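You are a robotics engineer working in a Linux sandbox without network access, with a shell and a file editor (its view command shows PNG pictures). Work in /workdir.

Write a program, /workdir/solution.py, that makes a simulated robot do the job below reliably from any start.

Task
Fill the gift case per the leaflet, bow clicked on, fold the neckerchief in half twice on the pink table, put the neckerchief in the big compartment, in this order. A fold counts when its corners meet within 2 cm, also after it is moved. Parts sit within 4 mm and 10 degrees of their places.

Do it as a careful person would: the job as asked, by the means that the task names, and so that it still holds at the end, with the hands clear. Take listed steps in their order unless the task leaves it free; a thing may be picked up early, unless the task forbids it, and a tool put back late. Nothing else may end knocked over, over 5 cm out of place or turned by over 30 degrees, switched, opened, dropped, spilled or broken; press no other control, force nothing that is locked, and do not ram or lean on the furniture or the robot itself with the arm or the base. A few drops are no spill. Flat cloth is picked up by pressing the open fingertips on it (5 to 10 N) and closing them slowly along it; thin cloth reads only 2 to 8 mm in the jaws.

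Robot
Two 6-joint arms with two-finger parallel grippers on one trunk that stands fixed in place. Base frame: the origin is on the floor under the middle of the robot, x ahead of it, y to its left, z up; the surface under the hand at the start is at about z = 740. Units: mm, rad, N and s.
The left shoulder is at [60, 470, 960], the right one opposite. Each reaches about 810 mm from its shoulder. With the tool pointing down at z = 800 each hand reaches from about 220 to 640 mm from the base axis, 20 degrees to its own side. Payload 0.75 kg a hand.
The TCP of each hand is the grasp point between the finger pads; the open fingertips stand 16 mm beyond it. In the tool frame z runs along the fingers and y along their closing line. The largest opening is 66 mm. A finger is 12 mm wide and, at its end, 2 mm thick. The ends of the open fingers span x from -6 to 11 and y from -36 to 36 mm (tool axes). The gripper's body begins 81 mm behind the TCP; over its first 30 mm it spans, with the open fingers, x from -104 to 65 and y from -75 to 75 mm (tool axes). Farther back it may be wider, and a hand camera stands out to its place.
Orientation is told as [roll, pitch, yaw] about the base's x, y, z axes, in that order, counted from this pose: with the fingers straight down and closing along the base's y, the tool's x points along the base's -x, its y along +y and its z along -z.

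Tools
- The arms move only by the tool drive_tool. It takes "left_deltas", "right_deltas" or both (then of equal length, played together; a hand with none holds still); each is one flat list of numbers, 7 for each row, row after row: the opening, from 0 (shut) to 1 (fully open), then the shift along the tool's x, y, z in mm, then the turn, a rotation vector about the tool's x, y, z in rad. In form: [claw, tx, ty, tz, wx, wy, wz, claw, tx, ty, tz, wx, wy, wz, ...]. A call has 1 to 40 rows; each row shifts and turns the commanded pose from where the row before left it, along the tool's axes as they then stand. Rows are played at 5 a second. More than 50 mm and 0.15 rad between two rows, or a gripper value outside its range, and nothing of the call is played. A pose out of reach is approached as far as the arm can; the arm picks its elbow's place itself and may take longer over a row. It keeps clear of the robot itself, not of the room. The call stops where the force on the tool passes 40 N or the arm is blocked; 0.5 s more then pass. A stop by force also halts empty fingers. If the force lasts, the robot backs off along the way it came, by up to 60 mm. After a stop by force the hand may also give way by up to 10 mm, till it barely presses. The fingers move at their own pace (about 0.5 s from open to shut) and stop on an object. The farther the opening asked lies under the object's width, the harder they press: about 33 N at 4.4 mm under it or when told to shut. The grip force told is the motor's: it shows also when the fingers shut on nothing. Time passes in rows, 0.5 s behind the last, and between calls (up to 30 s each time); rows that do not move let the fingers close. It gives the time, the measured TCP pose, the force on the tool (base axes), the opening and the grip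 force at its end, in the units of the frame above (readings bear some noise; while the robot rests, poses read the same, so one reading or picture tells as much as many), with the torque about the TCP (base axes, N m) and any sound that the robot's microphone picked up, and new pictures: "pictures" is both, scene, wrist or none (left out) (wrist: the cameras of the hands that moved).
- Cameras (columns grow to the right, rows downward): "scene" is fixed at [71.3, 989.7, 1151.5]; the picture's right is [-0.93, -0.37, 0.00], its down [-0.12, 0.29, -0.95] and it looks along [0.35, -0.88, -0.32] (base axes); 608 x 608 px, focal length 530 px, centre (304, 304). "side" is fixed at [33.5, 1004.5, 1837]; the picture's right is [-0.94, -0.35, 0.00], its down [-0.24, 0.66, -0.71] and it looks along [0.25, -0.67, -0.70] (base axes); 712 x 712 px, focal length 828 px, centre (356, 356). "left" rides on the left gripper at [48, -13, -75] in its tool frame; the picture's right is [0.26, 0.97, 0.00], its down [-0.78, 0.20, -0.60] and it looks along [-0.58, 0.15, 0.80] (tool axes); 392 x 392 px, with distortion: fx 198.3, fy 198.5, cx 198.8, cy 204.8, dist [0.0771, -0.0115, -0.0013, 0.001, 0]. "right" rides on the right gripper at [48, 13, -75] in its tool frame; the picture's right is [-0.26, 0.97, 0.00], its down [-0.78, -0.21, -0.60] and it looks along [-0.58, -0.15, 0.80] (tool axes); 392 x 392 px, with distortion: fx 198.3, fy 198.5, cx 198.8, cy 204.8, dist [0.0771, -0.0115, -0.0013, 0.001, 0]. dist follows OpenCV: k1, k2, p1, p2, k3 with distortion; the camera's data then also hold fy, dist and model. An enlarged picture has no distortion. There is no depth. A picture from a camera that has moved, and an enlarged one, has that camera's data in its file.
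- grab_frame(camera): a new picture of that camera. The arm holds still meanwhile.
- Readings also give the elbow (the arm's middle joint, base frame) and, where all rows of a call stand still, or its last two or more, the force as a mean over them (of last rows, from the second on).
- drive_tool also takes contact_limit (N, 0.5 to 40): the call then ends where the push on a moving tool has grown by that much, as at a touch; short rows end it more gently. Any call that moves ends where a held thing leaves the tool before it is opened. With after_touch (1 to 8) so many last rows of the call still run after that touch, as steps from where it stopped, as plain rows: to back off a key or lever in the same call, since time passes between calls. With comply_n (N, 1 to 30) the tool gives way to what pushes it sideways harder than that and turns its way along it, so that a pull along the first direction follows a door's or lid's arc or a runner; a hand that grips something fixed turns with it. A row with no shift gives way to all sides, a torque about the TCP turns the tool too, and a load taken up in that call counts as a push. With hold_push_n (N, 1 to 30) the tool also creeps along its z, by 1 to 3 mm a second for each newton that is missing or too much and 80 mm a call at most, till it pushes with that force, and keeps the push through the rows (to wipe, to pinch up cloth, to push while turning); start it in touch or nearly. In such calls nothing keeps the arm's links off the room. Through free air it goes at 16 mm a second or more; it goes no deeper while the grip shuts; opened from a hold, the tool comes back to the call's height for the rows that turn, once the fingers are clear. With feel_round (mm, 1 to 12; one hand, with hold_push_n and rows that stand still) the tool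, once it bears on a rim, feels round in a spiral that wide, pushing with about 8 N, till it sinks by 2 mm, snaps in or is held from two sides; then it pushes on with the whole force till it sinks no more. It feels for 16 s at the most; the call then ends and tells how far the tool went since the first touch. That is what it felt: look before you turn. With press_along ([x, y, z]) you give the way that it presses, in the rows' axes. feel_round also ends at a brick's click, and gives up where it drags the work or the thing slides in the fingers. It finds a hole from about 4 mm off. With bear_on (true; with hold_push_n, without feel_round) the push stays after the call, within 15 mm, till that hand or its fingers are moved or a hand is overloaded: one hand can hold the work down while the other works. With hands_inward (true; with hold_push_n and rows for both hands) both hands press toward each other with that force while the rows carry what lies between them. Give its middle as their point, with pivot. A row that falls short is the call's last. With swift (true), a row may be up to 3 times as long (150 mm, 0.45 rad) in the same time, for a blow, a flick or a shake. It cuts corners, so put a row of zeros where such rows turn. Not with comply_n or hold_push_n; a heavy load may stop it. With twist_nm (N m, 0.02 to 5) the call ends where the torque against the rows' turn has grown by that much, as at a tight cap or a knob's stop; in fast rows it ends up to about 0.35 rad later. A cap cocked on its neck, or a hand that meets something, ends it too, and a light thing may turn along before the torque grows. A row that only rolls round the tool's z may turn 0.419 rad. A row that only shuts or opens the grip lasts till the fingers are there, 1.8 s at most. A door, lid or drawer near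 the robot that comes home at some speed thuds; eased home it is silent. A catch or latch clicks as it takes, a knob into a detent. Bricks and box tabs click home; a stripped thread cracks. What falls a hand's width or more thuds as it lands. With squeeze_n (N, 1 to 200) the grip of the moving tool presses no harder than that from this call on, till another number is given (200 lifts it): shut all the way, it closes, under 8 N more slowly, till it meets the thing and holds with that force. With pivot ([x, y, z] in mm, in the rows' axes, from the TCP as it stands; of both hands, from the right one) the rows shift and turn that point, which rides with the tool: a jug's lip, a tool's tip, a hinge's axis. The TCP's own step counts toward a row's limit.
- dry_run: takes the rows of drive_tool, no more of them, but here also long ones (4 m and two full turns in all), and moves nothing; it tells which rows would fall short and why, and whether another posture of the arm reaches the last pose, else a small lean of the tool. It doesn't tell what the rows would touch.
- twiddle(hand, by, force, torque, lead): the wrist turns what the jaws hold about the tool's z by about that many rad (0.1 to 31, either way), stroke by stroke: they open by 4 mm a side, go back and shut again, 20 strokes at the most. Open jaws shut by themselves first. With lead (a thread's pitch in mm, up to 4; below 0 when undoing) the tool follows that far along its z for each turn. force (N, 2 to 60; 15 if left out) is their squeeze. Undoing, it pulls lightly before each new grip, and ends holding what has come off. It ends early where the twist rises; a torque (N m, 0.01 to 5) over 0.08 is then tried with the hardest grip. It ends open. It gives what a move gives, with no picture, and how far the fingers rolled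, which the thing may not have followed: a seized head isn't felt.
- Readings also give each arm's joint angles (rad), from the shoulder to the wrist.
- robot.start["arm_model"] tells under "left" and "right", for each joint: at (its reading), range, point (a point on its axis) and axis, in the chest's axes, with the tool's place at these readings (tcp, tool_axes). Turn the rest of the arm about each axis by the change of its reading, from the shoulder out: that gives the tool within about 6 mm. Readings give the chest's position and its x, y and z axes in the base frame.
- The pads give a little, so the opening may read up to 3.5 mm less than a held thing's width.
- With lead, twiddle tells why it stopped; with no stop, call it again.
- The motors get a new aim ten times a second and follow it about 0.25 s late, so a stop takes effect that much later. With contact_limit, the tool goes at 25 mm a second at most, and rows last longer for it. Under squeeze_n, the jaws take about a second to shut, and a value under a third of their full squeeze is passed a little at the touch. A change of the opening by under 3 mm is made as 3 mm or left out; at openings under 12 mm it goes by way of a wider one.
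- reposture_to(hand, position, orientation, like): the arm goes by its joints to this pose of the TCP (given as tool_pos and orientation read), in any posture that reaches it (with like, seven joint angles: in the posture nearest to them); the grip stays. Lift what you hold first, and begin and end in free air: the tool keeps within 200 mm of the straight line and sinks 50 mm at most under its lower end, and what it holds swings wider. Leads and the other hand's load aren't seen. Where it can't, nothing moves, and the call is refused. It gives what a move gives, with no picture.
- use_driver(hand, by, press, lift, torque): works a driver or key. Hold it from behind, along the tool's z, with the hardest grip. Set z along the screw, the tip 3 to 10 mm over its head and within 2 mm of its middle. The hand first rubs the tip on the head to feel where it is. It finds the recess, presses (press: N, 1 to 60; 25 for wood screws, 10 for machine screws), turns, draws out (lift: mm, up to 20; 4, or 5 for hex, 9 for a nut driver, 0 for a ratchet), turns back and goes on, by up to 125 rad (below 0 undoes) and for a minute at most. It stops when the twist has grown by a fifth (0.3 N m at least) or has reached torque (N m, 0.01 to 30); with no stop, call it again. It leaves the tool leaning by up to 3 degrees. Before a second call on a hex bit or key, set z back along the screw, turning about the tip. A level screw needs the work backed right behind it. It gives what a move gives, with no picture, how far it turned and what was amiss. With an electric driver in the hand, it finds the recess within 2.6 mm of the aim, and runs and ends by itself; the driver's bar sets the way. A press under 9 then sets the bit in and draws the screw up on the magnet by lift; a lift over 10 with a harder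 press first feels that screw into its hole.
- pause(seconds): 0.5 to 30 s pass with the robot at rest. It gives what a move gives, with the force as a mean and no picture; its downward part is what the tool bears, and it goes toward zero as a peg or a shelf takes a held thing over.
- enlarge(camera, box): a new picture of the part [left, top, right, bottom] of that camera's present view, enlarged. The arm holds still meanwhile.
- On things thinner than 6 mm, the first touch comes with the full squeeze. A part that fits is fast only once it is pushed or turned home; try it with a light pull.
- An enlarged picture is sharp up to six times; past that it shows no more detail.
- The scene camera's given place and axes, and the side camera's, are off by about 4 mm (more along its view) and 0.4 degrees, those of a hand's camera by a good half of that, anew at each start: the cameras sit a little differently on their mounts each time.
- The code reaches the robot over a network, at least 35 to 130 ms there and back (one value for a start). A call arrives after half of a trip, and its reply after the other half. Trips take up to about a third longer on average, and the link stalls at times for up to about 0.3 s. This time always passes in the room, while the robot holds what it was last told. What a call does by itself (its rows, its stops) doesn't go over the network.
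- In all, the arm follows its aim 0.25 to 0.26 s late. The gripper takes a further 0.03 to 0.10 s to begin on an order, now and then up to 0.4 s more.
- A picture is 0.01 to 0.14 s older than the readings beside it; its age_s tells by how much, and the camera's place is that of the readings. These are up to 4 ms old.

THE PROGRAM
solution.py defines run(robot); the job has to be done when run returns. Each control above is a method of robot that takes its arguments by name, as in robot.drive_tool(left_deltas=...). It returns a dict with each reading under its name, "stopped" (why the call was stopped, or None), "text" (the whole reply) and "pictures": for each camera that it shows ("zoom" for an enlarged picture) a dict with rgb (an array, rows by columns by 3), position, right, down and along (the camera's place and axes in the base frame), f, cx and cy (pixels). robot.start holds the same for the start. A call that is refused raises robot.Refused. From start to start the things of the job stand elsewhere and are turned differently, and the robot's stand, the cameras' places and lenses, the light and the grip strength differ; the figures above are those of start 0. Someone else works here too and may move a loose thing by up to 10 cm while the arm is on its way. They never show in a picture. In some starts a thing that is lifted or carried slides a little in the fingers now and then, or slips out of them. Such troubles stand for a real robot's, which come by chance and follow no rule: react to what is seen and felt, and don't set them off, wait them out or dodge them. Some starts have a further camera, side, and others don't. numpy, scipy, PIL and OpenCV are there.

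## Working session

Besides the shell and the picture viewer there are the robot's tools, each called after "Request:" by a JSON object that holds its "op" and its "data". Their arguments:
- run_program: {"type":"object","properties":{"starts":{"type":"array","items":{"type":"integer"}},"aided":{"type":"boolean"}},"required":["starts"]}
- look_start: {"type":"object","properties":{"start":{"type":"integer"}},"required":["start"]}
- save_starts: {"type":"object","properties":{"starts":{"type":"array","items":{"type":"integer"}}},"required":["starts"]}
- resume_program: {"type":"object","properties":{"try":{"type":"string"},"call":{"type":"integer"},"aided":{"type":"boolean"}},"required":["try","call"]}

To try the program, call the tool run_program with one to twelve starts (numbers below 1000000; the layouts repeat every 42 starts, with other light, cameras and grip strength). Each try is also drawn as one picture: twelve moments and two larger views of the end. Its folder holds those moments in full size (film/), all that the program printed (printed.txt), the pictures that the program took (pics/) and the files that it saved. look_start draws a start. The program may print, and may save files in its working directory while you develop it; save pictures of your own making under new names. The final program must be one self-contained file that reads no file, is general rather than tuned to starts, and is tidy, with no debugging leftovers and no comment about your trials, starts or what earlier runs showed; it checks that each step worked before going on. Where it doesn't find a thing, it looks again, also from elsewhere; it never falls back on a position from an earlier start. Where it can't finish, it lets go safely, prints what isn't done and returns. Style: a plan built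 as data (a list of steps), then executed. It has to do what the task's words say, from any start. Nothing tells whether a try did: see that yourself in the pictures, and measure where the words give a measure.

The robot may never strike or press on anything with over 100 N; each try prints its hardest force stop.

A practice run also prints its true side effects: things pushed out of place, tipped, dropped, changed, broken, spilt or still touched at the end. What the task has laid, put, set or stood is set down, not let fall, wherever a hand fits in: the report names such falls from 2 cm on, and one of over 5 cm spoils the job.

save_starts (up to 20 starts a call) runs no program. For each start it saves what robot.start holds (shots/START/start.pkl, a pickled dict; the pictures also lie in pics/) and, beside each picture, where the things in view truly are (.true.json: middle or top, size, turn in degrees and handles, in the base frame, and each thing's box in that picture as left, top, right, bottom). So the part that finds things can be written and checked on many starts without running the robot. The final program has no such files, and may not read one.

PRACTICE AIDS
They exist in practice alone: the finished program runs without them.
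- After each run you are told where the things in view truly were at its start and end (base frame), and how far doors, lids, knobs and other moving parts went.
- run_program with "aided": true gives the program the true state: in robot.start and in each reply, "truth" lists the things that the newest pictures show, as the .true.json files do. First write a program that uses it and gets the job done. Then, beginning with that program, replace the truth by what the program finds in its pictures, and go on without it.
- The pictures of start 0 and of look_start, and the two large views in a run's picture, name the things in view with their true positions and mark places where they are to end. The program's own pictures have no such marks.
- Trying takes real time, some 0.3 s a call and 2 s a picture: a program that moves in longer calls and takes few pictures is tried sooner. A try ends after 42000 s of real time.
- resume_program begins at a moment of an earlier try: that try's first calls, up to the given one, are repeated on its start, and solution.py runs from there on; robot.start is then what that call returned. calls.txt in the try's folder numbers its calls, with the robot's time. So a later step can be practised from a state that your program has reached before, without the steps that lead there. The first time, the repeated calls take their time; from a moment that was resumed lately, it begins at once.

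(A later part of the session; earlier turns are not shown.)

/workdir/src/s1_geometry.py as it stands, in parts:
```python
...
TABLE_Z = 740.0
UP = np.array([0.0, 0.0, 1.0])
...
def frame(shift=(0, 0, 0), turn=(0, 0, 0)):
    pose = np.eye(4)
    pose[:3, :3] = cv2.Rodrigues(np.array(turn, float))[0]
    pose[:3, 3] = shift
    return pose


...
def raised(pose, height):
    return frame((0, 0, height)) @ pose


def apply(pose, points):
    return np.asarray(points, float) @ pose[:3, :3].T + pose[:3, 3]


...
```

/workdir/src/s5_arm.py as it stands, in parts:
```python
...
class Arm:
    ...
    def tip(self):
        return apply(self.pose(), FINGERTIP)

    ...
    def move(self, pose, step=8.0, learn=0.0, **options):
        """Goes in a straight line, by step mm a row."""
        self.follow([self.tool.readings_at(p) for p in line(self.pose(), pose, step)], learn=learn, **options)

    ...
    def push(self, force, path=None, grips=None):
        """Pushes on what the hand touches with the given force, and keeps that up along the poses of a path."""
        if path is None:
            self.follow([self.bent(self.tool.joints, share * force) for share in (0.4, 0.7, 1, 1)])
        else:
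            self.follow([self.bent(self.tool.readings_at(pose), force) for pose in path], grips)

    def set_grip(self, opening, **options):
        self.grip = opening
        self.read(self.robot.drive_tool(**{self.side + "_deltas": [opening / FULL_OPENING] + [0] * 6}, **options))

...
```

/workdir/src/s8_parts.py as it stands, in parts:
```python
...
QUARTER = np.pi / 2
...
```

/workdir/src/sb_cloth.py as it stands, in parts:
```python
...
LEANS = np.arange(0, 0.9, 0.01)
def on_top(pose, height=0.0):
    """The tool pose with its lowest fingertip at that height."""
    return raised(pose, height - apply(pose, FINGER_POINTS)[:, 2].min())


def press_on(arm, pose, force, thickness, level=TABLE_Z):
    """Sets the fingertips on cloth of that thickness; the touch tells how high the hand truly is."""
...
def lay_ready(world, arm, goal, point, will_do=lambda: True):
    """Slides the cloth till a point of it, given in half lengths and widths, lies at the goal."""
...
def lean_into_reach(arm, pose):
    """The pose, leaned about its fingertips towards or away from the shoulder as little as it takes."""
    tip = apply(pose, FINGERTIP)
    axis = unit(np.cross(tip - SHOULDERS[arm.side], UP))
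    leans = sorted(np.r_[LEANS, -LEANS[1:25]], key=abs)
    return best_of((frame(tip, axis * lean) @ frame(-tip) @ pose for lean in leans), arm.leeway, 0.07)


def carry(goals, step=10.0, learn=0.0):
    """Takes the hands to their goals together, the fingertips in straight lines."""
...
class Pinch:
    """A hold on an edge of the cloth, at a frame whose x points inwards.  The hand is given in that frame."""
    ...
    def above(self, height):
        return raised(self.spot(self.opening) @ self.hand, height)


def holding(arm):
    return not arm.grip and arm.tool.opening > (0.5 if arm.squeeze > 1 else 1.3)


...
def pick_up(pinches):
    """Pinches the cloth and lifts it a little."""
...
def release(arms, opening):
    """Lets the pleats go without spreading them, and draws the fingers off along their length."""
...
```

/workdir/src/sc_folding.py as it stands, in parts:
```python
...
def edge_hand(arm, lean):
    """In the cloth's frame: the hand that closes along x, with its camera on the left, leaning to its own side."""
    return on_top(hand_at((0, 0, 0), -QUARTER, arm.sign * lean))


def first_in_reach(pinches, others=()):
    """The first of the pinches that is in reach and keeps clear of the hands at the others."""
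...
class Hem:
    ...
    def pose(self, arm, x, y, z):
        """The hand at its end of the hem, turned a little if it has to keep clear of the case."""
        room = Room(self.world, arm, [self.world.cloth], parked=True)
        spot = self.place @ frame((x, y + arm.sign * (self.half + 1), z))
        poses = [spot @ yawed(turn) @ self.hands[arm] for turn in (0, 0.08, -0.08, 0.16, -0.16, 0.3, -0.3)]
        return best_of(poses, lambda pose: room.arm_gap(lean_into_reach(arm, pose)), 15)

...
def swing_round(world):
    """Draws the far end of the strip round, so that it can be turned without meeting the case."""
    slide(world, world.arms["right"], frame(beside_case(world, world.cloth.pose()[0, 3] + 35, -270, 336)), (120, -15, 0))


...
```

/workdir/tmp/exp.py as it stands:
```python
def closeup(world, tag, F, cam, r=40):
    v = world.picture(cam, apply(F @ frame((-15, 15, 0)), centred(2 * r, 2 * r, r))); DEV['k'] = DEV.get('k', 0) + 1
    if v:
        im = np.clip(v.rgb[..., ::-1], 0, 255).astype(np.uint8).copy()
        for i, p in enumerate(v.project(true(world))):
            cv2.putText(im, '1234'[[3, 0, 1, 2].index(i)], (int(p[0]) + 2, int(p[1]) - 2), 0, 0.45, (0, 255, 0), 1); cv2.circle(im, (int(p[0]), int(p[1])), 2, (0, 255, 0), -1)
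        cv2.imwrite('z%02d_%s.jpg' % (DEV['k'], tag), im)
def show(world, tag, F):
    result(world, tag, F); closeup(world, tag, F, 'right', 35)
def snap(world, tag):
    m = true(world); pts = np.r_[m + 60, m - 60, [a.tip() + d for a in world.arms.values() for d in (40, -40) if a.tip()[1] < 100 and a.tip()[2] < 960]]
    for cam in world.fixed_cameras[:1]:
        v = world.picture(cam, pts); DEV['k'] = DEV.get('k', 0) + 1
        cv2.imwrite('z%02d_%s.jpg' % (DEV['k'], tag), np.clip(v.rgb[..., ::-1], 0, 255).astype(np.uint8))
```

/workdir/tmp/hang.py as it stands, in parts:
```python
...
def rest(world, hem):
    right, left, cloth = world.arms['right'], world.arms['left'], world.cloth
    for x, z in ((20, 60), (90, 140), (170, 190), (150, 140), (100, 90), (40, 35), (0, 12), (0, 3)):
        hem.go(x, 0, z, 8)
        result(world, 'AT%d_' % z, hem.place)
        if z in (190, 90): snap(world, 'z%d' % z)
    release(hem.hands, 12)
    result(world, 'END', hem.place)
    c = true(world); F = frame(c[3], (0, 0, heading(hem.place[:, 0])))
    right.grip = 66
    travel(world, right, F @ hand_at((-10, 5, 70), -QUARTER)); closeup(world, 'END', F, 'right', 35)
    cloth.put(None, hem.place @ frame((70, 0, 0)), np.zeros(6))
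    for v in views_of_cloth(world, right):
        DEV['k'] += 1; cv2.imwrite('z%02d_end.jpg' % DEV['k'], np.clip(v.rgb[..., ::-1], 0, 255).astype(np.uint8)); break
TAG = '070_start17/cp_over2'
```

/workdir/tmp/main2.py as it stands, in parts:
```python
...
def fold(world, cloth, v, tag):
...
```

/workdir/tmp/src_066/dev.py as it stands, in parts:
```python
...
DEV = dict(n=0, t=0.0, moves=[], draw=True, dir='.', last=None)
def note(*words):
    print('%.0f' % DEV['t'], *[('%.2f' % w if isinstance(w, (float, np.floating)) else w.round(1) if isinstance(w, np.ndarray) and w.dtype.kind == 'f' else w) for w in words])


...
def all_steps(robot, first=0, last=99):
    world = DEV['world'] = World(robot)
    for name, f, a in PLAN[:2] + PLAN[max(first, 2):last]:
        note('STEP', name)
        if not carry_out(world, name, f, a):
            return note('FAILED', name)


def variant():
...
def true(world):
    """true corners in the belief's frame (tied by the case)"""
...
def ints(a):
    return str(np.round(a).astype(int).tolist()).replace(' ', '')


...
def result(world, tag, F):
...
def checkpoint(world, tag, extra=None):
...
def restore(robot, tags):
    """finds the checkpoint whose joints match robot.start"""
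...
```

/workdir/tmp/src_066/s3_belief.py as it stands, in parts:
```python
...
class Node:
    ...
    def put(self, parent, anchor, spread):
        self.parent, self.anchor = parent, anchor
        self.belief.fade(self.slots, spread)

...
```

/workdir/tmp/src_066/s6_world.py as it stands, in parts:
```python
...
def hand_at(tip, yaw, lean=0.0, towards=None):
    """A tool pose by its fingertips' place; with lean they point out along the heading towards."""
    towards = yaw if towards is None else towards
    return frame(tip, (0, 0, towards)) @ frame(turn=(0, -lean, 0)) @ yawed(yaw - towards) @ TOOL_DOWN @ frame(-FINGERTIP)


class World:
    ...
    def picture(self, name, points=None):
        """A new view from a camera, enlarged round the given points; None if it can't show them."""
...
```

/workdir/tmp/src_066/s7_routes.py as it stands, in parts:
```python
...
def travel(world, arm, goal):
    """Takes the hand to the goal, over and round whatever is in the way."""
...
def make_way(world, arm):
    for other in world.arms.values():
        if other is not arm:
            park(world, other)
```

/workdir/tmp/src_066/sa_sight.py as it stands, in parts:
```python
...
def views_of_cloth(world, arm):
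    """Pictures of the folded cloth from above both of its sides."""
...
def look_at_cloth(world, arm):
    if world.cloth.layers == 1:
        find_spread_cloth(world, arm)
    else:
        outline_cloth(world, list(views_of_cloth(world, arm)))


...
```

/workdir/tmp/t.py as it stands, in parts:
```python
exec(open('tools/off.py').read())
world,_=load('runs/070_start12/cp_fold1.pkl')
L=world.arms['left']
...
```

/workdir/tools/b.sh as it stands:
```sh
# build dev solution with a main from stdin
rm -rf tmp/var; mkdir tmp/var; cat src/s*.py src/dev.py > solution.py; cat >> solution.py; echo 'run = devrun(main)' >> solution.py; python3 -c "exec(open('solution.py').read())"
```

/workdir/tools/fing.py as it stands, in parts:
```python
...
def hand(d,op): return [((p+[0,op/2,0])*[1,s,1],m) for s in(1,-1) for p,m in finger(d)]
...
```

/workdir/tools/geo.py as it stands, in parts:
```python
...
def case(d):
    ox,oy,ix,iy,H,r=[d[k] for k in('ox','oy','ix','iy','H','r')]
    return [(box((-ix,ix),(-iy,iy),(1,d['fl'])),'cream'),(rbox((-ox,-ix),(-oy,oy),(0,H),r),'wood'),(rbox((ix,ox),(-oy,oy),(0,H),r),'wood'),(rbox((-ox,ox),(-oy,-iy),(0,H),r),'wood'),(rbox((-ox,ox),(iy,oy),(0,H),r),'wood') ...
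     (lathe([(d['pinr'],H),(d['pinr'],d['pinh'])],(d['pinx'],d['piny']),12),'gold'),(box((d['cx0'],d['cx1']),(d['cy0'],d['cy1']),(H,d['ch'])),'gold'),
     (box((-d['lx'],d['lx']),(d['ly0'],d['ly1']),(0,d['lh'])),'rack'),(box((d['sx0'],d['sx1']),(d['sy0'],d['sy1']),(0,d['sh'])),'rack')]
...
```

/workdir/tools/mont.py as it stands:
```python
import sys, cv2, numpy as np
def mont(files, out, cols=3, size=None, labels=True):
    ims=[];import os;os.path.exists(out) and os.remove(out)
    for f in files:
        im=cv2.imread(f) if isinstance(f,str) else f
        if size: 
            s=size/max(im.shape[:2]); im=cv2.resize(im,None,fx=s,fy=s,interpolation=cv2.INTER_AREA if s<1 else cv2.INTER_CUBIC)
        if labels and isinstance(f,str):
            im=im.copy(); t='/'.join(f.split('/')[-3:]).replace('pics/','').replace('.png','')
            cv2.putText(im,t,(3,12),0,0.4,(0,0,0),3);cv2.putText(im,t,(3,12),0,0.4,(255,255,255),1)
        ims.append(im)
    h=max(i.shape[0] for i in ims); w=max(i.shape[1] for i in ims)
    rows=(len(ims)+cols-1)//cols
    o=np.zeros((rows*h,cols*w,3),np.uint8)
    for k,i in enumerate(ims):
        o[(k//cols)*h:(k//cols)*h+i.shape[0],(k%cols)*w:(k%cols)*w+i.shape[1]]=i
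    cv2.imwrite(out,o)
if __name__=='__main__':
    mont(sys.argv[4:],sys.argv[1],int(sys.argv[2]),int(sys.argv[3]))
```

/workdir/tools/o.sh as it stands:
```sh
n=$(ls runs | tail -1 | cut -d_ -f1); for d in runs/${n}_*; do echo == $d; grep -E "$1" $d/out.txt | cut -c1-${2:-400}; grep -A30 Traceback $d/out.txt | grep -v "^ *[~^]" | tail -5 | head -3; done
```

View /workdir/tmp/m.png

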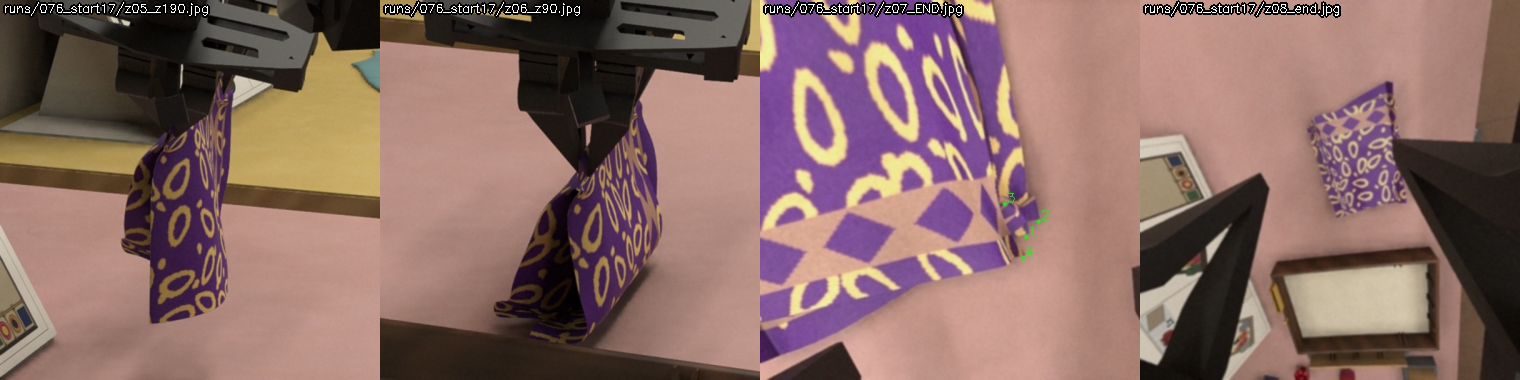

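```bash
cd /workdir && for d in runs/050_*; do echo == $d; grep -E "PARAM|TEST|REL|Trouble|LAND|UP" $d/out.txt | cut -c1-130 | head -14; done; awk '/^def main/{f=1} f' runs/050_start*/solution.py | head -12 | cut -c1-260; grep -n "shut" $(ls -d runs/050_* | head -1)/solution.py | cut -c1-200
```

```text
== runs/050_start1
87 PARAM {'1': (0, 4), '2': (0, 4)}
136 TEST 1 ['r', 'l'] [27.3, 1.8] [1.0, 1.8]
136 REL 1held [[-2, -10, 8]] [[0, 9, 5]] tips 30 20
156 REL 1land [[0, 10, 3], [17, 15, -9]] [[-1, -11, 4], [5, -16, -7]] tips 20 30
258 TEST 2 ['r', 'l'] [34.1, 1.8] [2.1, 1.8]
258 REL 2held [[-2, 8, 16], [-3, -12, 4]] [] tips 26 16
280 REL 2land [] [[8, -3, -8], [1, 8, 16], [-2, -12, 5], [12, -19, -9]] tips 14 24
374 TEST 3 ['r'] [2.1] [2.1]
374 REL 3held [] tips 30
406 TEST 4 ['r'] [2.6] [2.1]
406 REL 4held [[-13, -1, -7], [-3, -11, 9], [-3, 10, 18], [-14, 13, -16]] tips 20
== runs/050_start15
90 PARAM {'1': (3.2,), '2': (4.2,)}
139 TEST 1 ['r', 'l'] [3.2, 3.5] [3.2, 3.5]
139 REL 1held [[-2, -7, 7]] [[0, 7, 3]] tips 30 20
    raise Trouble("out of reach")
<run_path>.Trouble: out of reach
== runs/050_start19
83 PARAM {'1': (2.2,), '2': (3,)}
129 TEST 1 ['r', 'l'] [1.9, 1.7] [1.9, 1.1]
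129 REL 1held [[-2, -15, 7]] [[-11, 9, -18]] tips 30 20
    raise Trouble("a corner of the neckerchief is not to be seen")
<run_path>.Trouble: a corner of the neckerchief is not to be seen
== runs/050_start20
90 PARAM {'1': (0, 4), '2': (0, 4)}
138 TEST 1 ['r', 'l'] [26.7, 0.0] [1.8, 0.0]
138 REL 1held [[-2, -5, 10]] [[-15, 11, -10]] tips 30 17
156 TEST 1 ['l'] [1.8] [1.8]
156 REL 1held [[-1, 7, 0]] tips 14
176 REL 1land [[-2, 5, 0], [14, 16, -7]] [[-1, -6, 10], [7, -12, -6]] tips 9 30
288 TEST 2 ['r', 'l'] [36.9, 1.8] [7.2, 1.8]
288 REL 2held [[-5, -18, 8], [-4, -6, 1]] [] tips 28 22
310 REL 2land [] [[4, -14, -8], [-5, -17, 9], [-3, -7, 2], [8, -21, -8]] tips 19 30
402 TEST 3 ['r'] [2.4] [2.1]
402 REL 3held [] tips 30
436 TEST 4 ['r'] [2.1] [2.1]
436 REL 4held [[-2, 7, 2], [-6, 13, 27], [-2, 1, 18], [-1, 11, 1]] tips 16
== runs/050_start3
95 PARAM {'1': (2.2,), '2': (3,)}
146 TEST 1 ['r', 'l'] [1.8, 1.8] [1.8, 1.3]
146 REL 1held [[-2, -14, 7]] [[-8, 9, -16]] tips 30 14
    raise Trouble("a corner of the neckerchief is not to be seen")
<run_path>.Trouble: a corner of the neckerchief is not to be seen
== runs/050_start7
87 PARAM {'1': (3.2,), '2': (4.2,)}
132 TEST 1 ['r', 'l'] [2.9, 3.5] [2.9, 3.5]
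132 REL 1held [[-1, -9, 5]] [[-11, 8, -14]] tips 30 18
    raise Trouble("out of reach")
<run_path>.Trouble: out of reach
def main(robot):
    v = variant(); world, cloth, L, R = setup(robot); p1, p2, op = (17, 34, 0.5), (19, 38, 0.5), 38; P = DEV['shut'] = [{'1': (3.2,), '2': (4.2,)}, {'1': (2.2,), '2': (3,)}, {'1': (0, 4), '2': (0, 4)}][v % 3]; note('PARAM', P)
    def look():
        R.move(within_reach(R, raised(R.pose(), 150)), step=25); locate(world, cloth)
    stage(world, look)
    fold(world, '1', *p1)
    slide(world, frame((430, -270, 740)), (120, -15, 0)); look_at_cloth(world, R)
    stage(world, lambda: look_at_cloth(world, R))
    fold(world, '2', *p2)
    stow(world, op)
    neaten(world)
run = devrun(main)
1670:def gather(strokes, force, shut=0.0, squeeze=200):
1677:            grips[arm] = np.where(openings > 9, openings, shut)
1683:                arm.grip = arm.tool.opening if arm.tool.opening > 9 else shut
1971:    gather({a: functools.partial(stroke, a) for a in spots}, f, *DEV['shut'].get(tag, ())); o = [a.tool.opening for a in spots]
2071:    v = variant(); world, cloth, L, R = setup(robot); p1, p2, op = (17, 34, 0.5), (19, 38, 0.5), 38; P = DEV['shut'] = [{'1': (3.2,), '2': (4.2,)}, {'1': (2.2,), '2': (3,)}, {'1': (0, 4), '2': (0
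```

```bash
cd /workdir && cat > tmp/mid.py <<'EOF'
class Mid(Pinch):
    def spot(self, opening=0.0):
        return self.edge
    def stroke(self, opening):
        return on_top(self.edge @ self.hand, TABLE_Z + 0.3 * self.layers)
def take_middle(world, C, h, opening=60, inset=14):
    R, L, cloth = world.arms['right'], world.arms['left'], world.cloth
    pr = first_in_reach(Mid(R, C @ frame((0, inset - h, 0)), edge_hand(R, lean), opening, cloth.layers) for lean in LEANS)
    pl = first_in_reach((Mid(L, C @ frame((0, h - inset, 0)), edge_hand(L, lean), opening, cloth.layers) for lean in LEANS), [pr])
    note('LEANS', pl.hand[:3, 2], pr.hand[:3, 2])
    for p in (pr, pl):
        p.arm.grip = p.opening
        travel(world, p.arm, lean_into_reach(p.arm, frame((0, 30 * min(p.arm.sign, 0), 0)) @ p.above(50)))
    pick_up([pr, pl])
    return pl, pr
def main(robot):
    DEV.update(draw=False, shots=False, checkpoints=True)
    world, _ = restore(robot, TAG)
    R, L, cloth = world.arms['right'], world.arms['left'], world.cloth
    swing_round(world)
    lay_ready(world, R, frame((400, world.case.pose()[1, 3] - 166, TABLE_Z), (0, 0, 0.15)), (0, 1))
    C = cloth.pose(); c = apply(inv(C), true(world)); note('CORNERS', ints(c), cloth.shape.high)
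    checkpoint(world, 'staged')
    pl, pr = take_middle(world, C, cloth.shape.high[1])
    checkpoint(world, 'held', (pl, pr, C))
    rest(world, pl, pr, C)
def rest(world, pl, pr, C):
    R, L, cloth = world.arms['right'], world.arms['left'], world.cloth
    def go(x, z, step=10):
        carry({p.arm: frame(C[:3, 0] * x + UP * z) @ p.spot() @ p.hand for p in (pl, pr)}, step)
        note('GO', x, z, [p.arm.tool.opening for p in (pl, pr)], ints(apply(inv(C), true(world))))
    go(0, 60); snap(world, 'half')
    go(50, 175); snap(world, 'up')
    go(35, 135); go(0, 110, 6); go(-50, 60, 6); snap(world, 'down')
    go(-110, 15, 6); go(-110, 4, 6)
    release([L, R], 12)
    cloth.layers = 4
    result(world, 'REL', C)
    cloth.put(None, C @ frame((-35, 0, 0)), np.zeros(6))
    for v in views_of_cloth(world, R):
        DEV['k'] += 1; cv2.imwrite('z%02d_end.jpg' % DEV['k'], np.clip(v.rgb[..., ::-1], 0, 255).astype(np.uint8)); break
TAG = '070_start12/cp_fold1'
EOF
cat tmp/exp.py tmp/mid.py | sh tools/b.sh
```

```text
(no output)
```

Request:
{"op": "resume_program", "data": {"try": "070_start12", "call": 102, "aided": true}}

```text
start 12: the program ran to its end; ended at 297 s after 65 calls; force stops 0; side effects: none; picture: runs/077_start12/film.png
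truly, at the start (base frame, mm): long divider middle [415.0, 202.0, 765.0], turned 0.0 degrees; short divider middle [285.0, 333.0, 765.0], turned -90.0 degrees; short divider middle [285.0, 297.0, 765.0], turned -90.0 degrees; short divider middle [285.0, 261.0, 765.0], turned -90.0 degrees; greeting card middle [285.0, 369.0, 767.0], turned 0.0 degrees; soap box middle [592.0, 340.0, 779.0], turned 129.0 degrees; rose water bottle middle [537.0, 272.0, 785.0], turned -84.0 degrees; amber oil bottle middle [710.0, 227.0, 785.0], turned 23.0 degrees; incense box middle [259.0, 215.0, 779.0], turned 64.0 degrees; red bow middle [439.0, 466.0, 752.0], turned 81.0 degrees; neckerchief middle [463.0, -318.0, 740.0], its own corners [[312.0, -131.0, 740.0], [276.0, -469.0, 740.0], [614.0, -505.0, 740.0], [650.0, -167.0, 740.0]], 100% lying open; pink table top [580.0, -70.0, 740.0], turned -90.0 degrees; big compartment top [447.0, 45.0, 746.0], turned -90.0 degrees; gift case middle [415.0, 45.0, 765.0], turned -90.0 degrees
truly, at the end (base frame, mm): long divider middle [415.0, 202.0, 765.0], turned 0.0 degrees; short divider middle [285.0, 333.0, 765.0], turned -90.0 degrees; short divider middle [285.0, 297.0, 765.0], turned -90.0 degrees; short divider middle [285.0, 261.0, 765.0], turned -90.0 degrees; greeting card middle [285.0, 369.0, 767.0], turned 0.0 degrees; soap box middle [592.0, 340.0, 779.0], turned 129.0 degrees; rose water bottle middle [537.0, 272.0, 785.0], turned -84.0 degrees; amber oil bottle middle [710.0, 227.0, 785.0], turned 23.0 degrees; incense box middle [250.0, 224.0, 779.0], turned 64.0 degrees; red bow middle [439.0, 466.0, 752.0], turned 81.0 degrees; neckerchief middle [372.0, -167.0, 752.0], its own corners [[454.0, -250.0, 740.0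], [403.0, -223.0, 740.0], [362.0, -108.0, 740.0], [480.0, -140.0, 742.0]], 25% lying open; pink table top [580.0, -70.0, 740.0], turned -90.0 degrees; big compartment top [426.0, 67.0, 746.0], turned -90.0 degrees; gift case middle [395.0, 67.0, 765.0], turned -90.0 degrees
```

```bash
cd /workdir && sh tools/o.sh ' gap|TROUBLE|STOP|CORNERS|LEAN|GO|TEST|STAGE|CHECK' 140; python3 tools/mont.py tmp/m.png 4 380 runs/077_*/z*.jpg 2>&1 | tail -1
```

```text
== runs/077_start12
201 STAGE [  19.6 -112. ] -2.70
221 STAGE [ 5.5 -6.9] -1.35
221 CORNERS [[166,-80,4],[-162,-78,8],[-166,-76,0],[172,-70,0]] [165.5  76.4   1.1]
221 CHECKPOINT staged 24
221 LEANS [ 0.  -0.6 -0.8] [ 0.  0. -1.]
260 TEST ['r', 'l'] [1.9, 2.1]
260 CHECKPOINT held 38
262 GO 0 60 [2.1, 1.9] [[105,-84,5],[-105,-79,6],[-113,-72,0],[110,-72,0]]
266 GO 50 175 [2.1, 1.9] [[56,-71,37],[30,-66,41],[23,57,0],[84,23,0]]
268 GO 35 135 [2.1, 1.9] [[54,-77,3],[24,-71,4],[-21,73,0],[91,23,3]]
271 GO 0 110 [2.1, 1.9] [[56,-74,1],[-10,-57,0],[-27,75,0],[94,25,0]]
274 GO -50 60 [2.1, 1.9] [[52,-75,0],[-6,-57,0],[-27,77,0],[95,26,4]]
278 GO -110 15 [2.1, 1.9] [[25,-74,0],[-23,-43,0],[-48,78,0],[66,31,9]]
279 GO -110 4 [2.1, 1.9] [[25,-73,0],[-22,-43,0],[-48,78,0],[64,31,9]]
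285 REL4 gap 169 xy 169 [[-40,-106,-2],[-87,-72,-2],[-113,47,-2]] [65,31] 58 0.25
```

View /workdir/tmp/m.png

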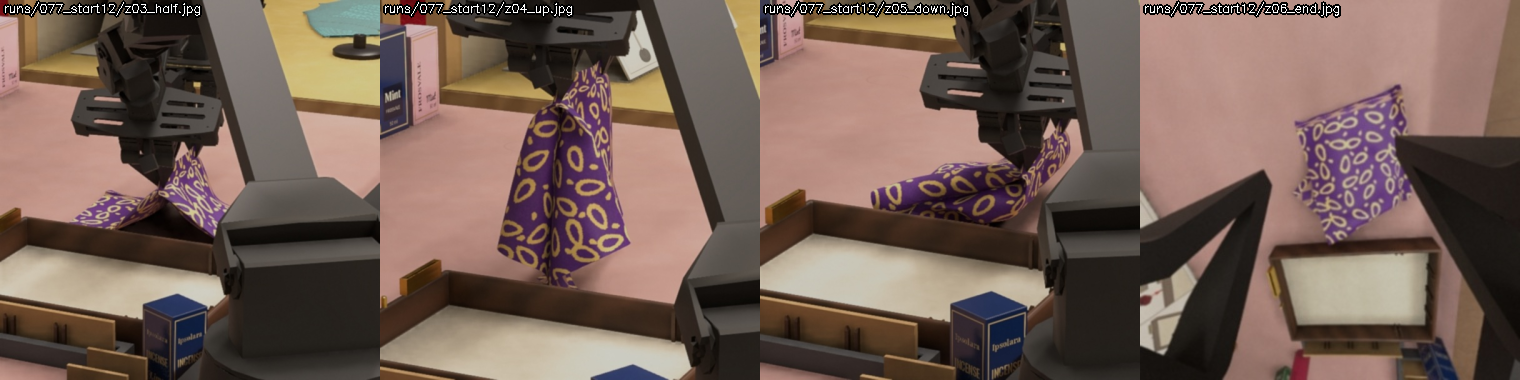

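```bash
cd /workdir && cat > tmp/mid.py <<'EOF'
class Mid(Pinch):
    def spot(self, opening=0.0):
        return self.edge
    def stroke(self, opening):
        return on_top(self.edge @ self.hand, TABLE_Z + 0.3 * self.layers)
def zoom(world, tag, arm, r=70):
    v = world.picture('scene', np.r_[[arm.tip() + r, arm.tip() - r]]); DEV['k'] = DEV.get('k', 0) + 1
    cv2.imwrite('z%02d_%s.jpg' % (DEV['k'], tag), np.clip(v.rgb[..., ::-1], 0, 255).astype(np.uint8))
def go(world, ps, C, x, z, step=10):
    carry({p.arm: frame(C[:3, 0] * x + UP * z) @ p.spot() @ p.hand for p in ps}, step)
    note('GO', x, z, [p.arm.tool.opening for p in ps], ints(apply(inv(C), true(world))))
def take_middle(world, C, h, opening=60, inset=14, mode=0):
    R, L, cloth = world.arms['right'], world.arms['left'], world.cloth
    pr = first_in_reach(Mid(R, C @ frame((0, inset - h, 0)), edge_hand(R, lean), opening, cloth.layers) for lean in LEANS)
    if mode == 2:
        pr = Pinch(R, C @ frame((0, -h, 0), (0, 0, QUARTER)), edge_hand(R, 0), 34, 2, 0.2)
    pl = first_in_reach((Mid(L, C @ frame((0, h - inset, 0)), edge_hand(L, lean), opening, cloth.layers) for lean in LEANS), [pr])
    note('LEANS', pl.hand[:3, 2], pr.hand[:3, 2])
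    for p in (pr, pl):
        p.arm.grip = p.opening
        travel(world, p.arm, lean_into_reach(p.arm, frame((0, 30 * min(p.arm.sign, 0), 0)) @ p.above(50)))
    empty = [pr, pl]
    for _ in range(3):
        pick_up(empty)
        empty = [p for p in empty if not holding(p.arm)]
        if not empty: break
    zoom(world, 'held', R)
    if mode == 1:
        go(world, (pl, pr), C, 0, 25); zoom(world, 'tent', R)
        R.set_grip(60)
        pick_up([pr]); zoom(world, 'held2', R)
    return pl, pr
def lay(world, ps, C):
    R, L, cloth = world.arms['right'], world.arms['left'], world.cloth
    go(world, ps, C, 0, 60)
    go(world, ps, C, 50, 165); snap(world, 'up')
    go(world, ps, C, 35, 135); go(world, ps, C, 0, 110, 6); go(world, ps, C, -50, 60, 6); snap(world, 'down')
    go(world, ps, C, -110, 15, 6); go(world, ps, C, -110, 4, 6)
    release([L, R], 12)
    result(world, 'REL', C)
    cloth.layers *= 2
    cloth.put(None, C @ frame((-45, 0, 0), (0, 0, QUARTER * (cloth.layers == 2))), np.zeros(6))
    snap(world, 'rel')
    look_at_cloth(world, R)
def mid_fold(world, mode):
    R, cloth = world.arms['right'], world.cloth
    lay_ready(world, R, frame((398, world.case.pose()[1, 3] - 160, TABLE_Z), (0, 0, 0.1)), (0, 1))
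    C = cloth.pose(); c = apply(inv(C), true(world)); note('CORNERS', ints(c), cloth.shape.high)
    checkpoint(world, 'staged%d' % cloth.layers)
    ps = take_middle(world, C, cloth.shape.high[1], mode=mode)
    checkpoint(world, 'held%d' % cloth.layers, (ps, C))
    lay(world, ps, C)
EOF
cat > tmp/m1.py <<'EOF'
def main(robot):
    DEV.update(draw=False, shots=False, checkpoints=True); v = variant()
    all_steps(robot, 12, 12); world = DEV['world']
    mid_fold(world, 0)
    swing_round(world)
    mid_fold(world, 1 + v % 2)
EOF
cat tmp/exp.py tmp/mid.py tmp/m1.py | sh tools/b.sh
```

```text
(no output)
```

Request:
{"op": "run_program", "data": {"starts": [3,7], "aided": true}}

```text
start 3: the program ran to its end; ended at 367 s after 192 calls; force stops 0; side effects: none; picture: runs/078_start3/film.png
truly, at the start (base frame, mm): long divider middle [468.0, 384.0, 759.0], turned -105.0 degrees; short divider middle [285.0, 333.0, 765.0], turned -90.0 degrees; short divider middle [285.0, 297.0, 765.0], turned -90.0 degrees; short divider middle [285.0, 261.0, 765.0], turned -90.0 degrees; greeting card middle [285.0, 369.0, 767.0], turned 0.0 degrees; soap box middle [658.0, 245.0, 779.0], turned 167.0 degrees; rose water bottle middle [659.0, 353.0, 785.0], turned -116.0 degrees; amber oil bottle middle [554.0, 239.0, 785.0], turned -101.0 degrees; incense box middle [275.0, 497.0, 779.0], turned 113.0 degrees; red bow middle [359.0, 325.0, 752.0], turned -66.0 degrees; neckerchief middle [482.0, -276.0, 740.0], its own corners [[321.0, -97.0, 740.0], [303.0, -437.0, 740.0], [643.0, -455.0, 740.0], [661.0, -115.0, 740.0]], 100% lying open; pink table top [580.0, -70.0, 740.0], turned -90.0 degrees; big compartment top [447.0, 45.0, 746.0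], turned -90.0 degrees; gift case middle [415.0, 45.0, 765.0], turned -90.0 degrees
truly, at the end (base frame, mm): long divider middle [468.0, 384.0, 759.0], turned -105.0 degrees; short divider middle [285.0, 333.0, 765.0], turned -90.0 degrees; short divider middle [285.0, 297.0, 765.0], turned -90.0 degrees; short divider middle [285.0, 261.0, 765.0], turned -90.0 degrees; greeting card middle [285.0, 369.0, 767.0], turned 0.0 degrees; soap box middle [658.0, 245.0, 779.0], turned 167.0 degrees; rose water bottle middle [659.0, 353.0, 785.0], turned -116.0 degrees; amber oil bottle middle [554.0, 239.0, 785.0], turned -101.0 degrees; incense box middle [275.0, 497.0, 779.0], turned 113.0 degrees; red bow middle [359.0, 325.0, 752.0], turned -66.0 degrees; neckerchief middle [331.0, -173.0, 745.0], its own corners [[395.0, -248.0, 741.0], [381.0, -253.0, 742.0], [383.0, -267.0, 750.0], [389.0, -256.0, 743.0]], 17% lying open; pink table top [580.0, -70.0, 740.0], turned -90.0 degrees; big compartment top [428.0, 65.0, 746.0], turned -90.0 degrees; gift case middle [397.0, 65.0, 765.0], turned -90.0 degrees; gift case leaflet middle [781.0, -74.0, 873.0], turned -79.0 degrees

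start 7: the program ran to its end; ended at 201 s after 118 calls; force stops 0; side effects: none; picture: runs/078_start7/film.png
truly, at the start (base frame, mm): long divider middle [415.0, 202.0, 765.0], turned 0.0 degrees; short divider middle [285.0, 333.0, 765.0], turned -90.0 degrees; short divider middle [285.0, 297.0, 765.0], turned -90.0 degrees; short divider middle [285.0, 261.0, 765.0], turned -90.0 degrees; greeting card middle [285.0, 369.0, 767.0], turned 0.0 degrees; soap box middle [471.0, 279.0, 779.0], turned 174.0 degrees; rose water bottle middle [379.0, 380.0, 785.0], turned -135.0 degrees; amber oil bottle middle [669.0, 220.0, 785.0], turned -114.0 degrees; incense box middle [470.0, 474.0, 779.0], turned -65.0 degrees; red bow middle [510.0, 358.0, 752.0], turned -21.0 degrees; neckerchief middle [431.0, -298.0, 740.0], its own corners [[276.0, -114.0, 740.0], [247.0, -453.0, 740.0], [586.0, -482.0, 740.0], [615.0, -143.0, 740.0]], 100% lying open; pink table top [580.0, -70.0, 740.0], turned -90.0 degrees; big compartment top [447.0, 45.0, 746.0], turned -90.0 degrees; gift case middle [415.0, 45.0, 765.0], turned -90.0 degrees
truly, at the end (base frame, mm): long divider middle [415.0, 202.0, 765.0], turned 0.0 degrees; short divider middle [285.0, 333.0, 765.0], turned -90.0 degrees; short divider middle [285.0, 297.0, 765.0], turned -90.0 degrees; short divider middle [285.0, 261.0, 765.0], turned -90.0 degrees; greeting card middle [285.0, 369.0, 767.0], turned 0.0 degrees; soap box middle [471.0, 279.0, 779.0], turned 174.0 degrees; rose water bottle middle [379.0, 380.0, 785.0], turned -135.0 degrees; amber oil bottle middle [669.0, 220.0, 785.0], turned -114.0 degrees; incense box middle [470.0, 474.0, 779.0], turned -65.0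 degrees; red bow middle [510.0, 358.0, 752.0], turned -21.0 degrees; neckerchief middle [389.0, -336.0, 751.0], its own corners [[270.0, -224.0, 740.0], [415.0, -410.0, 752.0], [426.0, -421.0, 741.0], [544.0, -206.0, 763.0]], 37% lying open; pink table top [580.0, -70.0, 740.0], turned -90.0 degrees; big compartment top [426.0, 66.0, 746.0], turned -90.0 degrees; gift case middle [395.0, 66.0, 765.0], turned -90.0 degrees; gift case leaflet middle [771.0, -46.0, 873.0], turned -81.0 degrees
```

```bash
cd /workdir && sh tools/o.sh ' gap|TROUBLE|STOP|CORNERS|LEAN|GO|TEST|CHECK|VAR' 140; python3 tools/mont.py tmp/m.png 6 270 runs/078_*/z*.jpg 2>&1 | tail -1
```

```text
== runs/078_start3
0 VARIANT 0
101 CORNERS [[-170,170,0],[-170,-170,0],[170,-170,0],[170,170,0]] [170.  170.    1.1]
101 CHECKPOINT staged1 57
101 LEANS [ 0.  -0.5 -0.9] [ 0.  0. -1.]
138 STOP ['stopped in row 5 (left hand): the held thing left the tool; the commanded pose is now the measured one']
138 CARRY STOP [0.8, 0.0]
139 TEST ['r', 'l'] [0.8, 0.0]
169 TEST ['r', 'l'] [1.8, 1.8]
169 CHECKPOINT held1 88
171 GO 0 60 [1.8, 1.8] [[-60,175,0],[-84,-164,0],[77,-171,0],[71,168,0]]
175 GO 50 165 [1.8, 1.8] [[40,173,69],[44,-164,57],[52,-171,54],[65,166,61]]
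177 GO 35 135 [1.8, 1.8] [[28,175,47],[29,-163,28],[34,-170,25],[50,168,38]]
180 GO 0 110 [1.8, 1.8] [[-4,175,20],[-10,-164,4],[-2,-171,2],[14,167,10]]
183 GO -50 60 [1.8, 1.8] [[-12,173,0],[-1,-166,0],[1,-172,0],[-11,167,0]]
187 GO -110 15 [1.8, 1.8] [[-22,173,2],[-13,-167,0],[-8,-173,0],[-11,167,0]]
189 GO -110 4 [1.8, 1.8] [[-21,173,0],[-14,-167,0],[-9,-173,0],[-11,167,0]]
195 REL1 gap 12 xy 12 [[-11,6,0],[-4,6,0]] [-9,-173] 12 0.40
259 CORNERS [[173,-50,0],[-167,-61,0],[-173,-64,0],[167,-62,0]] [168.2  62.4   1.1]
259 CHECKPOINT staged2 139
259 LEANS [ 0.  -0.5 -0.9] [ 0.  0. -1.]
301 TEST ['r', 'l'] [1.6, 2.3]
303 GO 0 25 [2.3, 1.6] [[132,-50,0],[-125,-66,0],[-140,-63,0],[130,-57,0]]
322 TEST ['r'] [2.3]
322 CHECKPOINT held2 163
324 GO 0 60 [2.3, 2.3] [[59,-86,1],[-55,-95,3],[-80,-99,0],[52,-93,2]]
327 GO 50 165 [2.3, 2.3] [[74,-82,75],[54,-87,82],[32,-93,66],[70,-87,82]]
330 GO 35 135 [2.3, 2.3] [[61,-83,48],[49,-88,57],[17,-93,39],[60,-87,56]]
332 GO 0 110 [2.3, 2.3] [[-1,-74,14],[-2,-83,26],[-4,-87,9],[4,-80,22]]
336 GO -50 60 [2.3, 2.3] [[19,-76,0],[9,-80,5],[14,-91,9],[13,-80,3]]
340 GO -110 15 [2.3, 2.3] [[-24,-86,2],[-37,-90,2],[-35,-103,13],[-31,-93,4]]
341 GO -110 4 [2.3, 2.3] [[-26,-88,2],[-39,-90,2],[-38,-107,8],[-32,-94,3]]
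352 REL2 gap 24 xy 22 [[7,7,-2],[-8,4,-1],[-7,-10,7]] [-29,-94] 21 0.17
== runs/078_start7
0 VARIANT 1
107 CORNERS [[-169,170,0],[-170,-170,0],[170,-169,0],[169,169,0]] [170.  170.    1.1]
107 CHECKPOINT staged1 66
107 LEANS [ 0.  -0.5 -0.9] [ 0.  0. -1.]
142 STOP ['stopped in row 4 (right hand): the held thing left the tool; the commanded pose is now the measured one']
142 CARRY STOP [0.6, 1.8]
144 TEST ['r', 'l'] [0.6, 1.8]
163 TEST ['r'] [1.9]
163 CHECKPOINT held1 89
165 GO 0 60 [0.0, 1.9] [[-140,150,0],[-88,-183,0],[99,-191,0],[148,144,0]]
168 GO 50 165 [0.0, 1.9] [[-142,30,0],[72,-177,54],[52,-192,49],[138,94,0]]
170 GO 35 135 [0.0, 1.9] [[-142,33,0],[66,-173,25],[46,-184,19],[138,94,0]]
173 GO 0 110 [0.0, 1.9] [[-142,35,0],[59,-176,15],[42,-191,2],[139,92,0]]
176 GO -50 60 [0.0, 1.9] [[-142,36,0],[38,-177,8],[43,-202,0],[140,85,3]]
180 GO -110 15 [0.0, 1.9] [[-143,50,0],[-11,-146,12],[1,-160,0],[131,50,23]]
181 GO -110 4 [0.0, 1.9] [[-143,50,0],[-13,-145,15],[-3,-160,3],[130,49,24]]
188 REL1 gap 276 xy 275 [[-275,2,-23],[-10,12,11]] [-2,-158] 40 0.37
  File "solution.py", line 1599, in outline_cloth
    raise Trouble("the neckerchief does not lie folded in half")
<run_path>.Trouble: the neckerchief does not lie folded in half
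```

View /workdir/tmp/m.png

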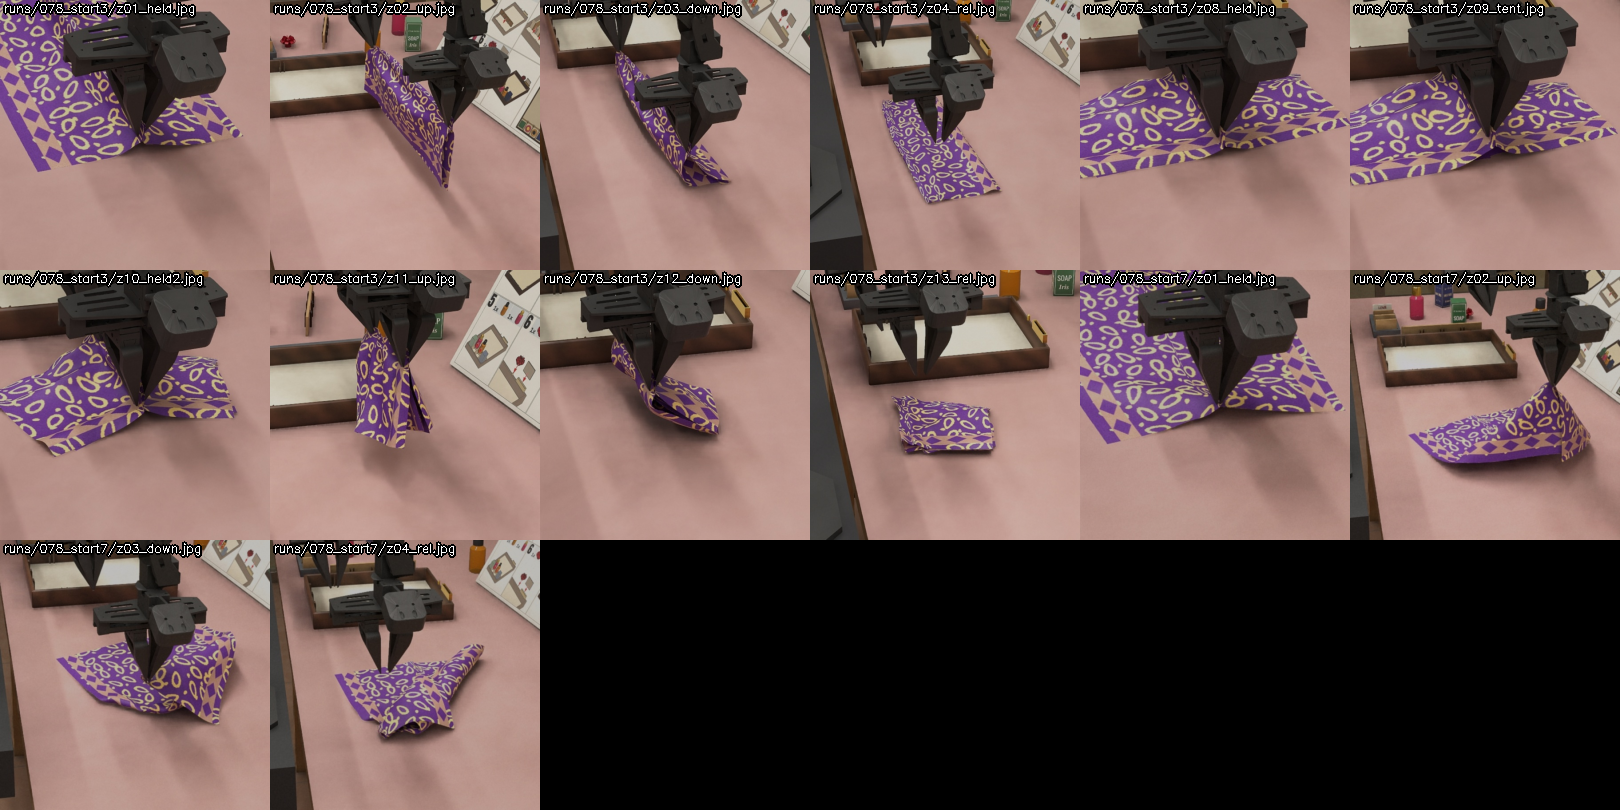

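```bash
cd /workdir && cat > tmp/tamp.py <<'EOF'
def tamp(world, arm, spot, yaw, rise=1.5, wide=64, end=36):
    """spot: where the outer finger ends; its x points inwards"""
    openings = np.linspace(wide, end, 9)
    path = [on_top(spot @ frame((end - o / 2, 0, 0), (0, -rise / o, 0)) @ hand_at((0, 0, 0), yaw), TABLE_Z + 0.2) for o in openings]
    arm.grip = wide
    travel(world, arm, raised(path[0], 40))
    press_on(arm, path[0], 6, 0.2)
    arm.push(-6 * UP, path, openings)
    note('TAMPED', arm.tool.opening, apply(inv(spot), arm.tip()))
    result(world, 'IN', DEV['F'])
    arm.push(-6 * UP, path[:3:-1], openings[:3:-1])
    arm.move(raised(arm.pose(), 60))
def main(robot):
    DEV.update(draw=False, shots=False)
    world, hem = restore(robot, TAG)
    right = world.arms['right']
    hem.go(-32, -10, 2.5 + 1.2 * hem.fold.layers)
    release(hem.hands, 7)
    DEV['F'] = F = hem.place @ frame((0, -hem.half - hem.fold.insets["right"], 0))
    result(world, 'REL', F)
    world.cloth.layers *= 2
    world.cloth.put(None, hem.place @ frame((-80, 0, 0)), np.zeros(6))
    make_way(world, right)
    tamp(world, right, F @ frame((-20, 5, 0), (0, 0, np.pi)), QUARTER); show(world, 'X', F)
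    tamp(world, right, F @ frame((-22, 5, 0), (0, 0, QUARTER)), -QUARTER); show(world, 'Y', F)
TAG = '070_start17/cp_over2'
EOF
cat tmp/exp.py tmp/tamp.py | sh tools/b.sh
```

```text
(no output)
```

Request:
{"op": "resume_program", "data": {"try": "070_start17", "call": 169, "aided": true}}

```text
start 17: the program ran to its end; ended at 327 s after 28 calls; force stops 0; side effects: none; picture: runs/079_start17/film.png
truly, at the start (base frame, mm): long divider middle [415.0, 202.0, 765.0], turned 0.0 degrees; short divider middle [285.0, 333.0, 765.0], turned -90.0 degrees; short divider middle [285.0, 297.0, 765.0], turned -90.0 degrees; short divider middle [285.0, 261.0, 765.0], turned -90.0 degrees; greeting card middle [285.0, 369.0, 767.0], turned 0.0 degrees; soap box middle [437.0, 489.0, 779.0], turned 96.0 degrees; rose water bottle middle [450.0, 307.0, 785.0], turned -84.0 degrees; amber oil bottle middle [458.0, 409.0, 785.0], turned 64.0 degrees; incense box middle [650.0, 324.0, 779.0], turned 66.0 degrees; red bow middle [556.0, 283.0, 752.0], turned -3.0 degrees; neckerchief middle [465.0, -291.0, 740.0], its own corners [[280.0, -138.0, 740.0], [313.0, -476.0, 740.0], [651.0, -443.0, 740.0], [618.0, -106.0, 743.0]], 100% lying open; pink table top [580.0, -70.0, 740.0], turned -90.0 degrees; big compartment top [447.0, 45.0, 746.0], turned -90.0 degrees; gift case middle [415.0, 45.0, 765.0], turned -90.0 degrees; gift case leaflet middle [695.0, -72.0, 873.0], turned -89.0 degrees
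truly, at the end (base frame, mm): long divider middle [415.0, 202.0, 765.0], turned 0.0 degrees; short divider middle [285.0, 333.0, 765.0], turned -90.0 degrees; short divider middle [285.0, 297.0, 765.0], turned -90.0 degrees; short divider middle [285.0, 261.0, 765.0], turned -90.0 degrees; greeting card middle [285.0, 369.0, 767.0], turned 0.0 degrees; soap box middle [437.0, 489.0, 779.0], turned 96.0 degrees; rose water bottle middle [450.0, 307.0, 785.0], turned -84.0 degrees; amber oil bottle middle [458.0, 409.0, 785.0], turned 64.0 degrees; incense box middle [650.0, 324.0, 779.0], turned 66.0 degrees; red bow middle [556.0, 283.0, 752.0], turned -3.0 degrees; neckerchief middle [340.0, -204.0, 743.0], its own corners [[403.0, -258.0, 752.0], [391.0, -265.0, 754.0], [385.0, -282.0, 745.0], [385.0, -267.0, 740.0]], 24% lying open; pink table top [580.0, -70.0, 740.0], turned -90.0 degrees; big compartment top [426.0, 67.0, 746.0], turned -90.0 degrees; gift case middle [394.0, 67.0, 765.0], turned -90.0 degrees; gift case leaflet middle [695.0, -72.0, 873.0], turned -89.0 degrees
```

```bash
cd /workdir && sh tools/o.sh ' gap|TROUBLE|STOP|TAMP|touch' 140; n=$(ls runs | tail -1); python3 tools/mont.py tmp/m.png 3 400 runs/$n/z*.jpg 2>&1 | tail -1
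```

```text
== runs/079_start17
290 REL2 gap 24 xy 23 [[1,8,10],[-13,2,14],[-14,-9,3]] [-6,-1] 17 0.24
303 touch right [-1.  -1.   0.5] [ 3.  -5.5  1.2] [ 0.7 -0.1  9.8]
306 TAMPED 35.70 [16.4  1.2  0.9]
306 IN4 gap 31 xy 31 [[20,13,11],[5,1,14],[6,-15,10]] [-25,4] 19 0.24
310 X4 gap 29 xy 29 [[19,9,12],[7,-2,14],[4,-16,6]] [-33,2] 17 0.24
320 touch right [0.2 0.7 0.3] [-4.8 -1.  -6.9] [-1.1 -1.3 10.2]
322 TAMPED 34.60 [15.1 -0.5  0.8]
322 IN4 gap 33 xy 33 [[17,14,13],[6,5,14],[2,-15,6]] [-32,-3] 17 0.23
326 Y4 gap 31 xy 30 [[17,10,12],[6,3,14],[1,-15,5]] [-32,2] 17 0.24
```

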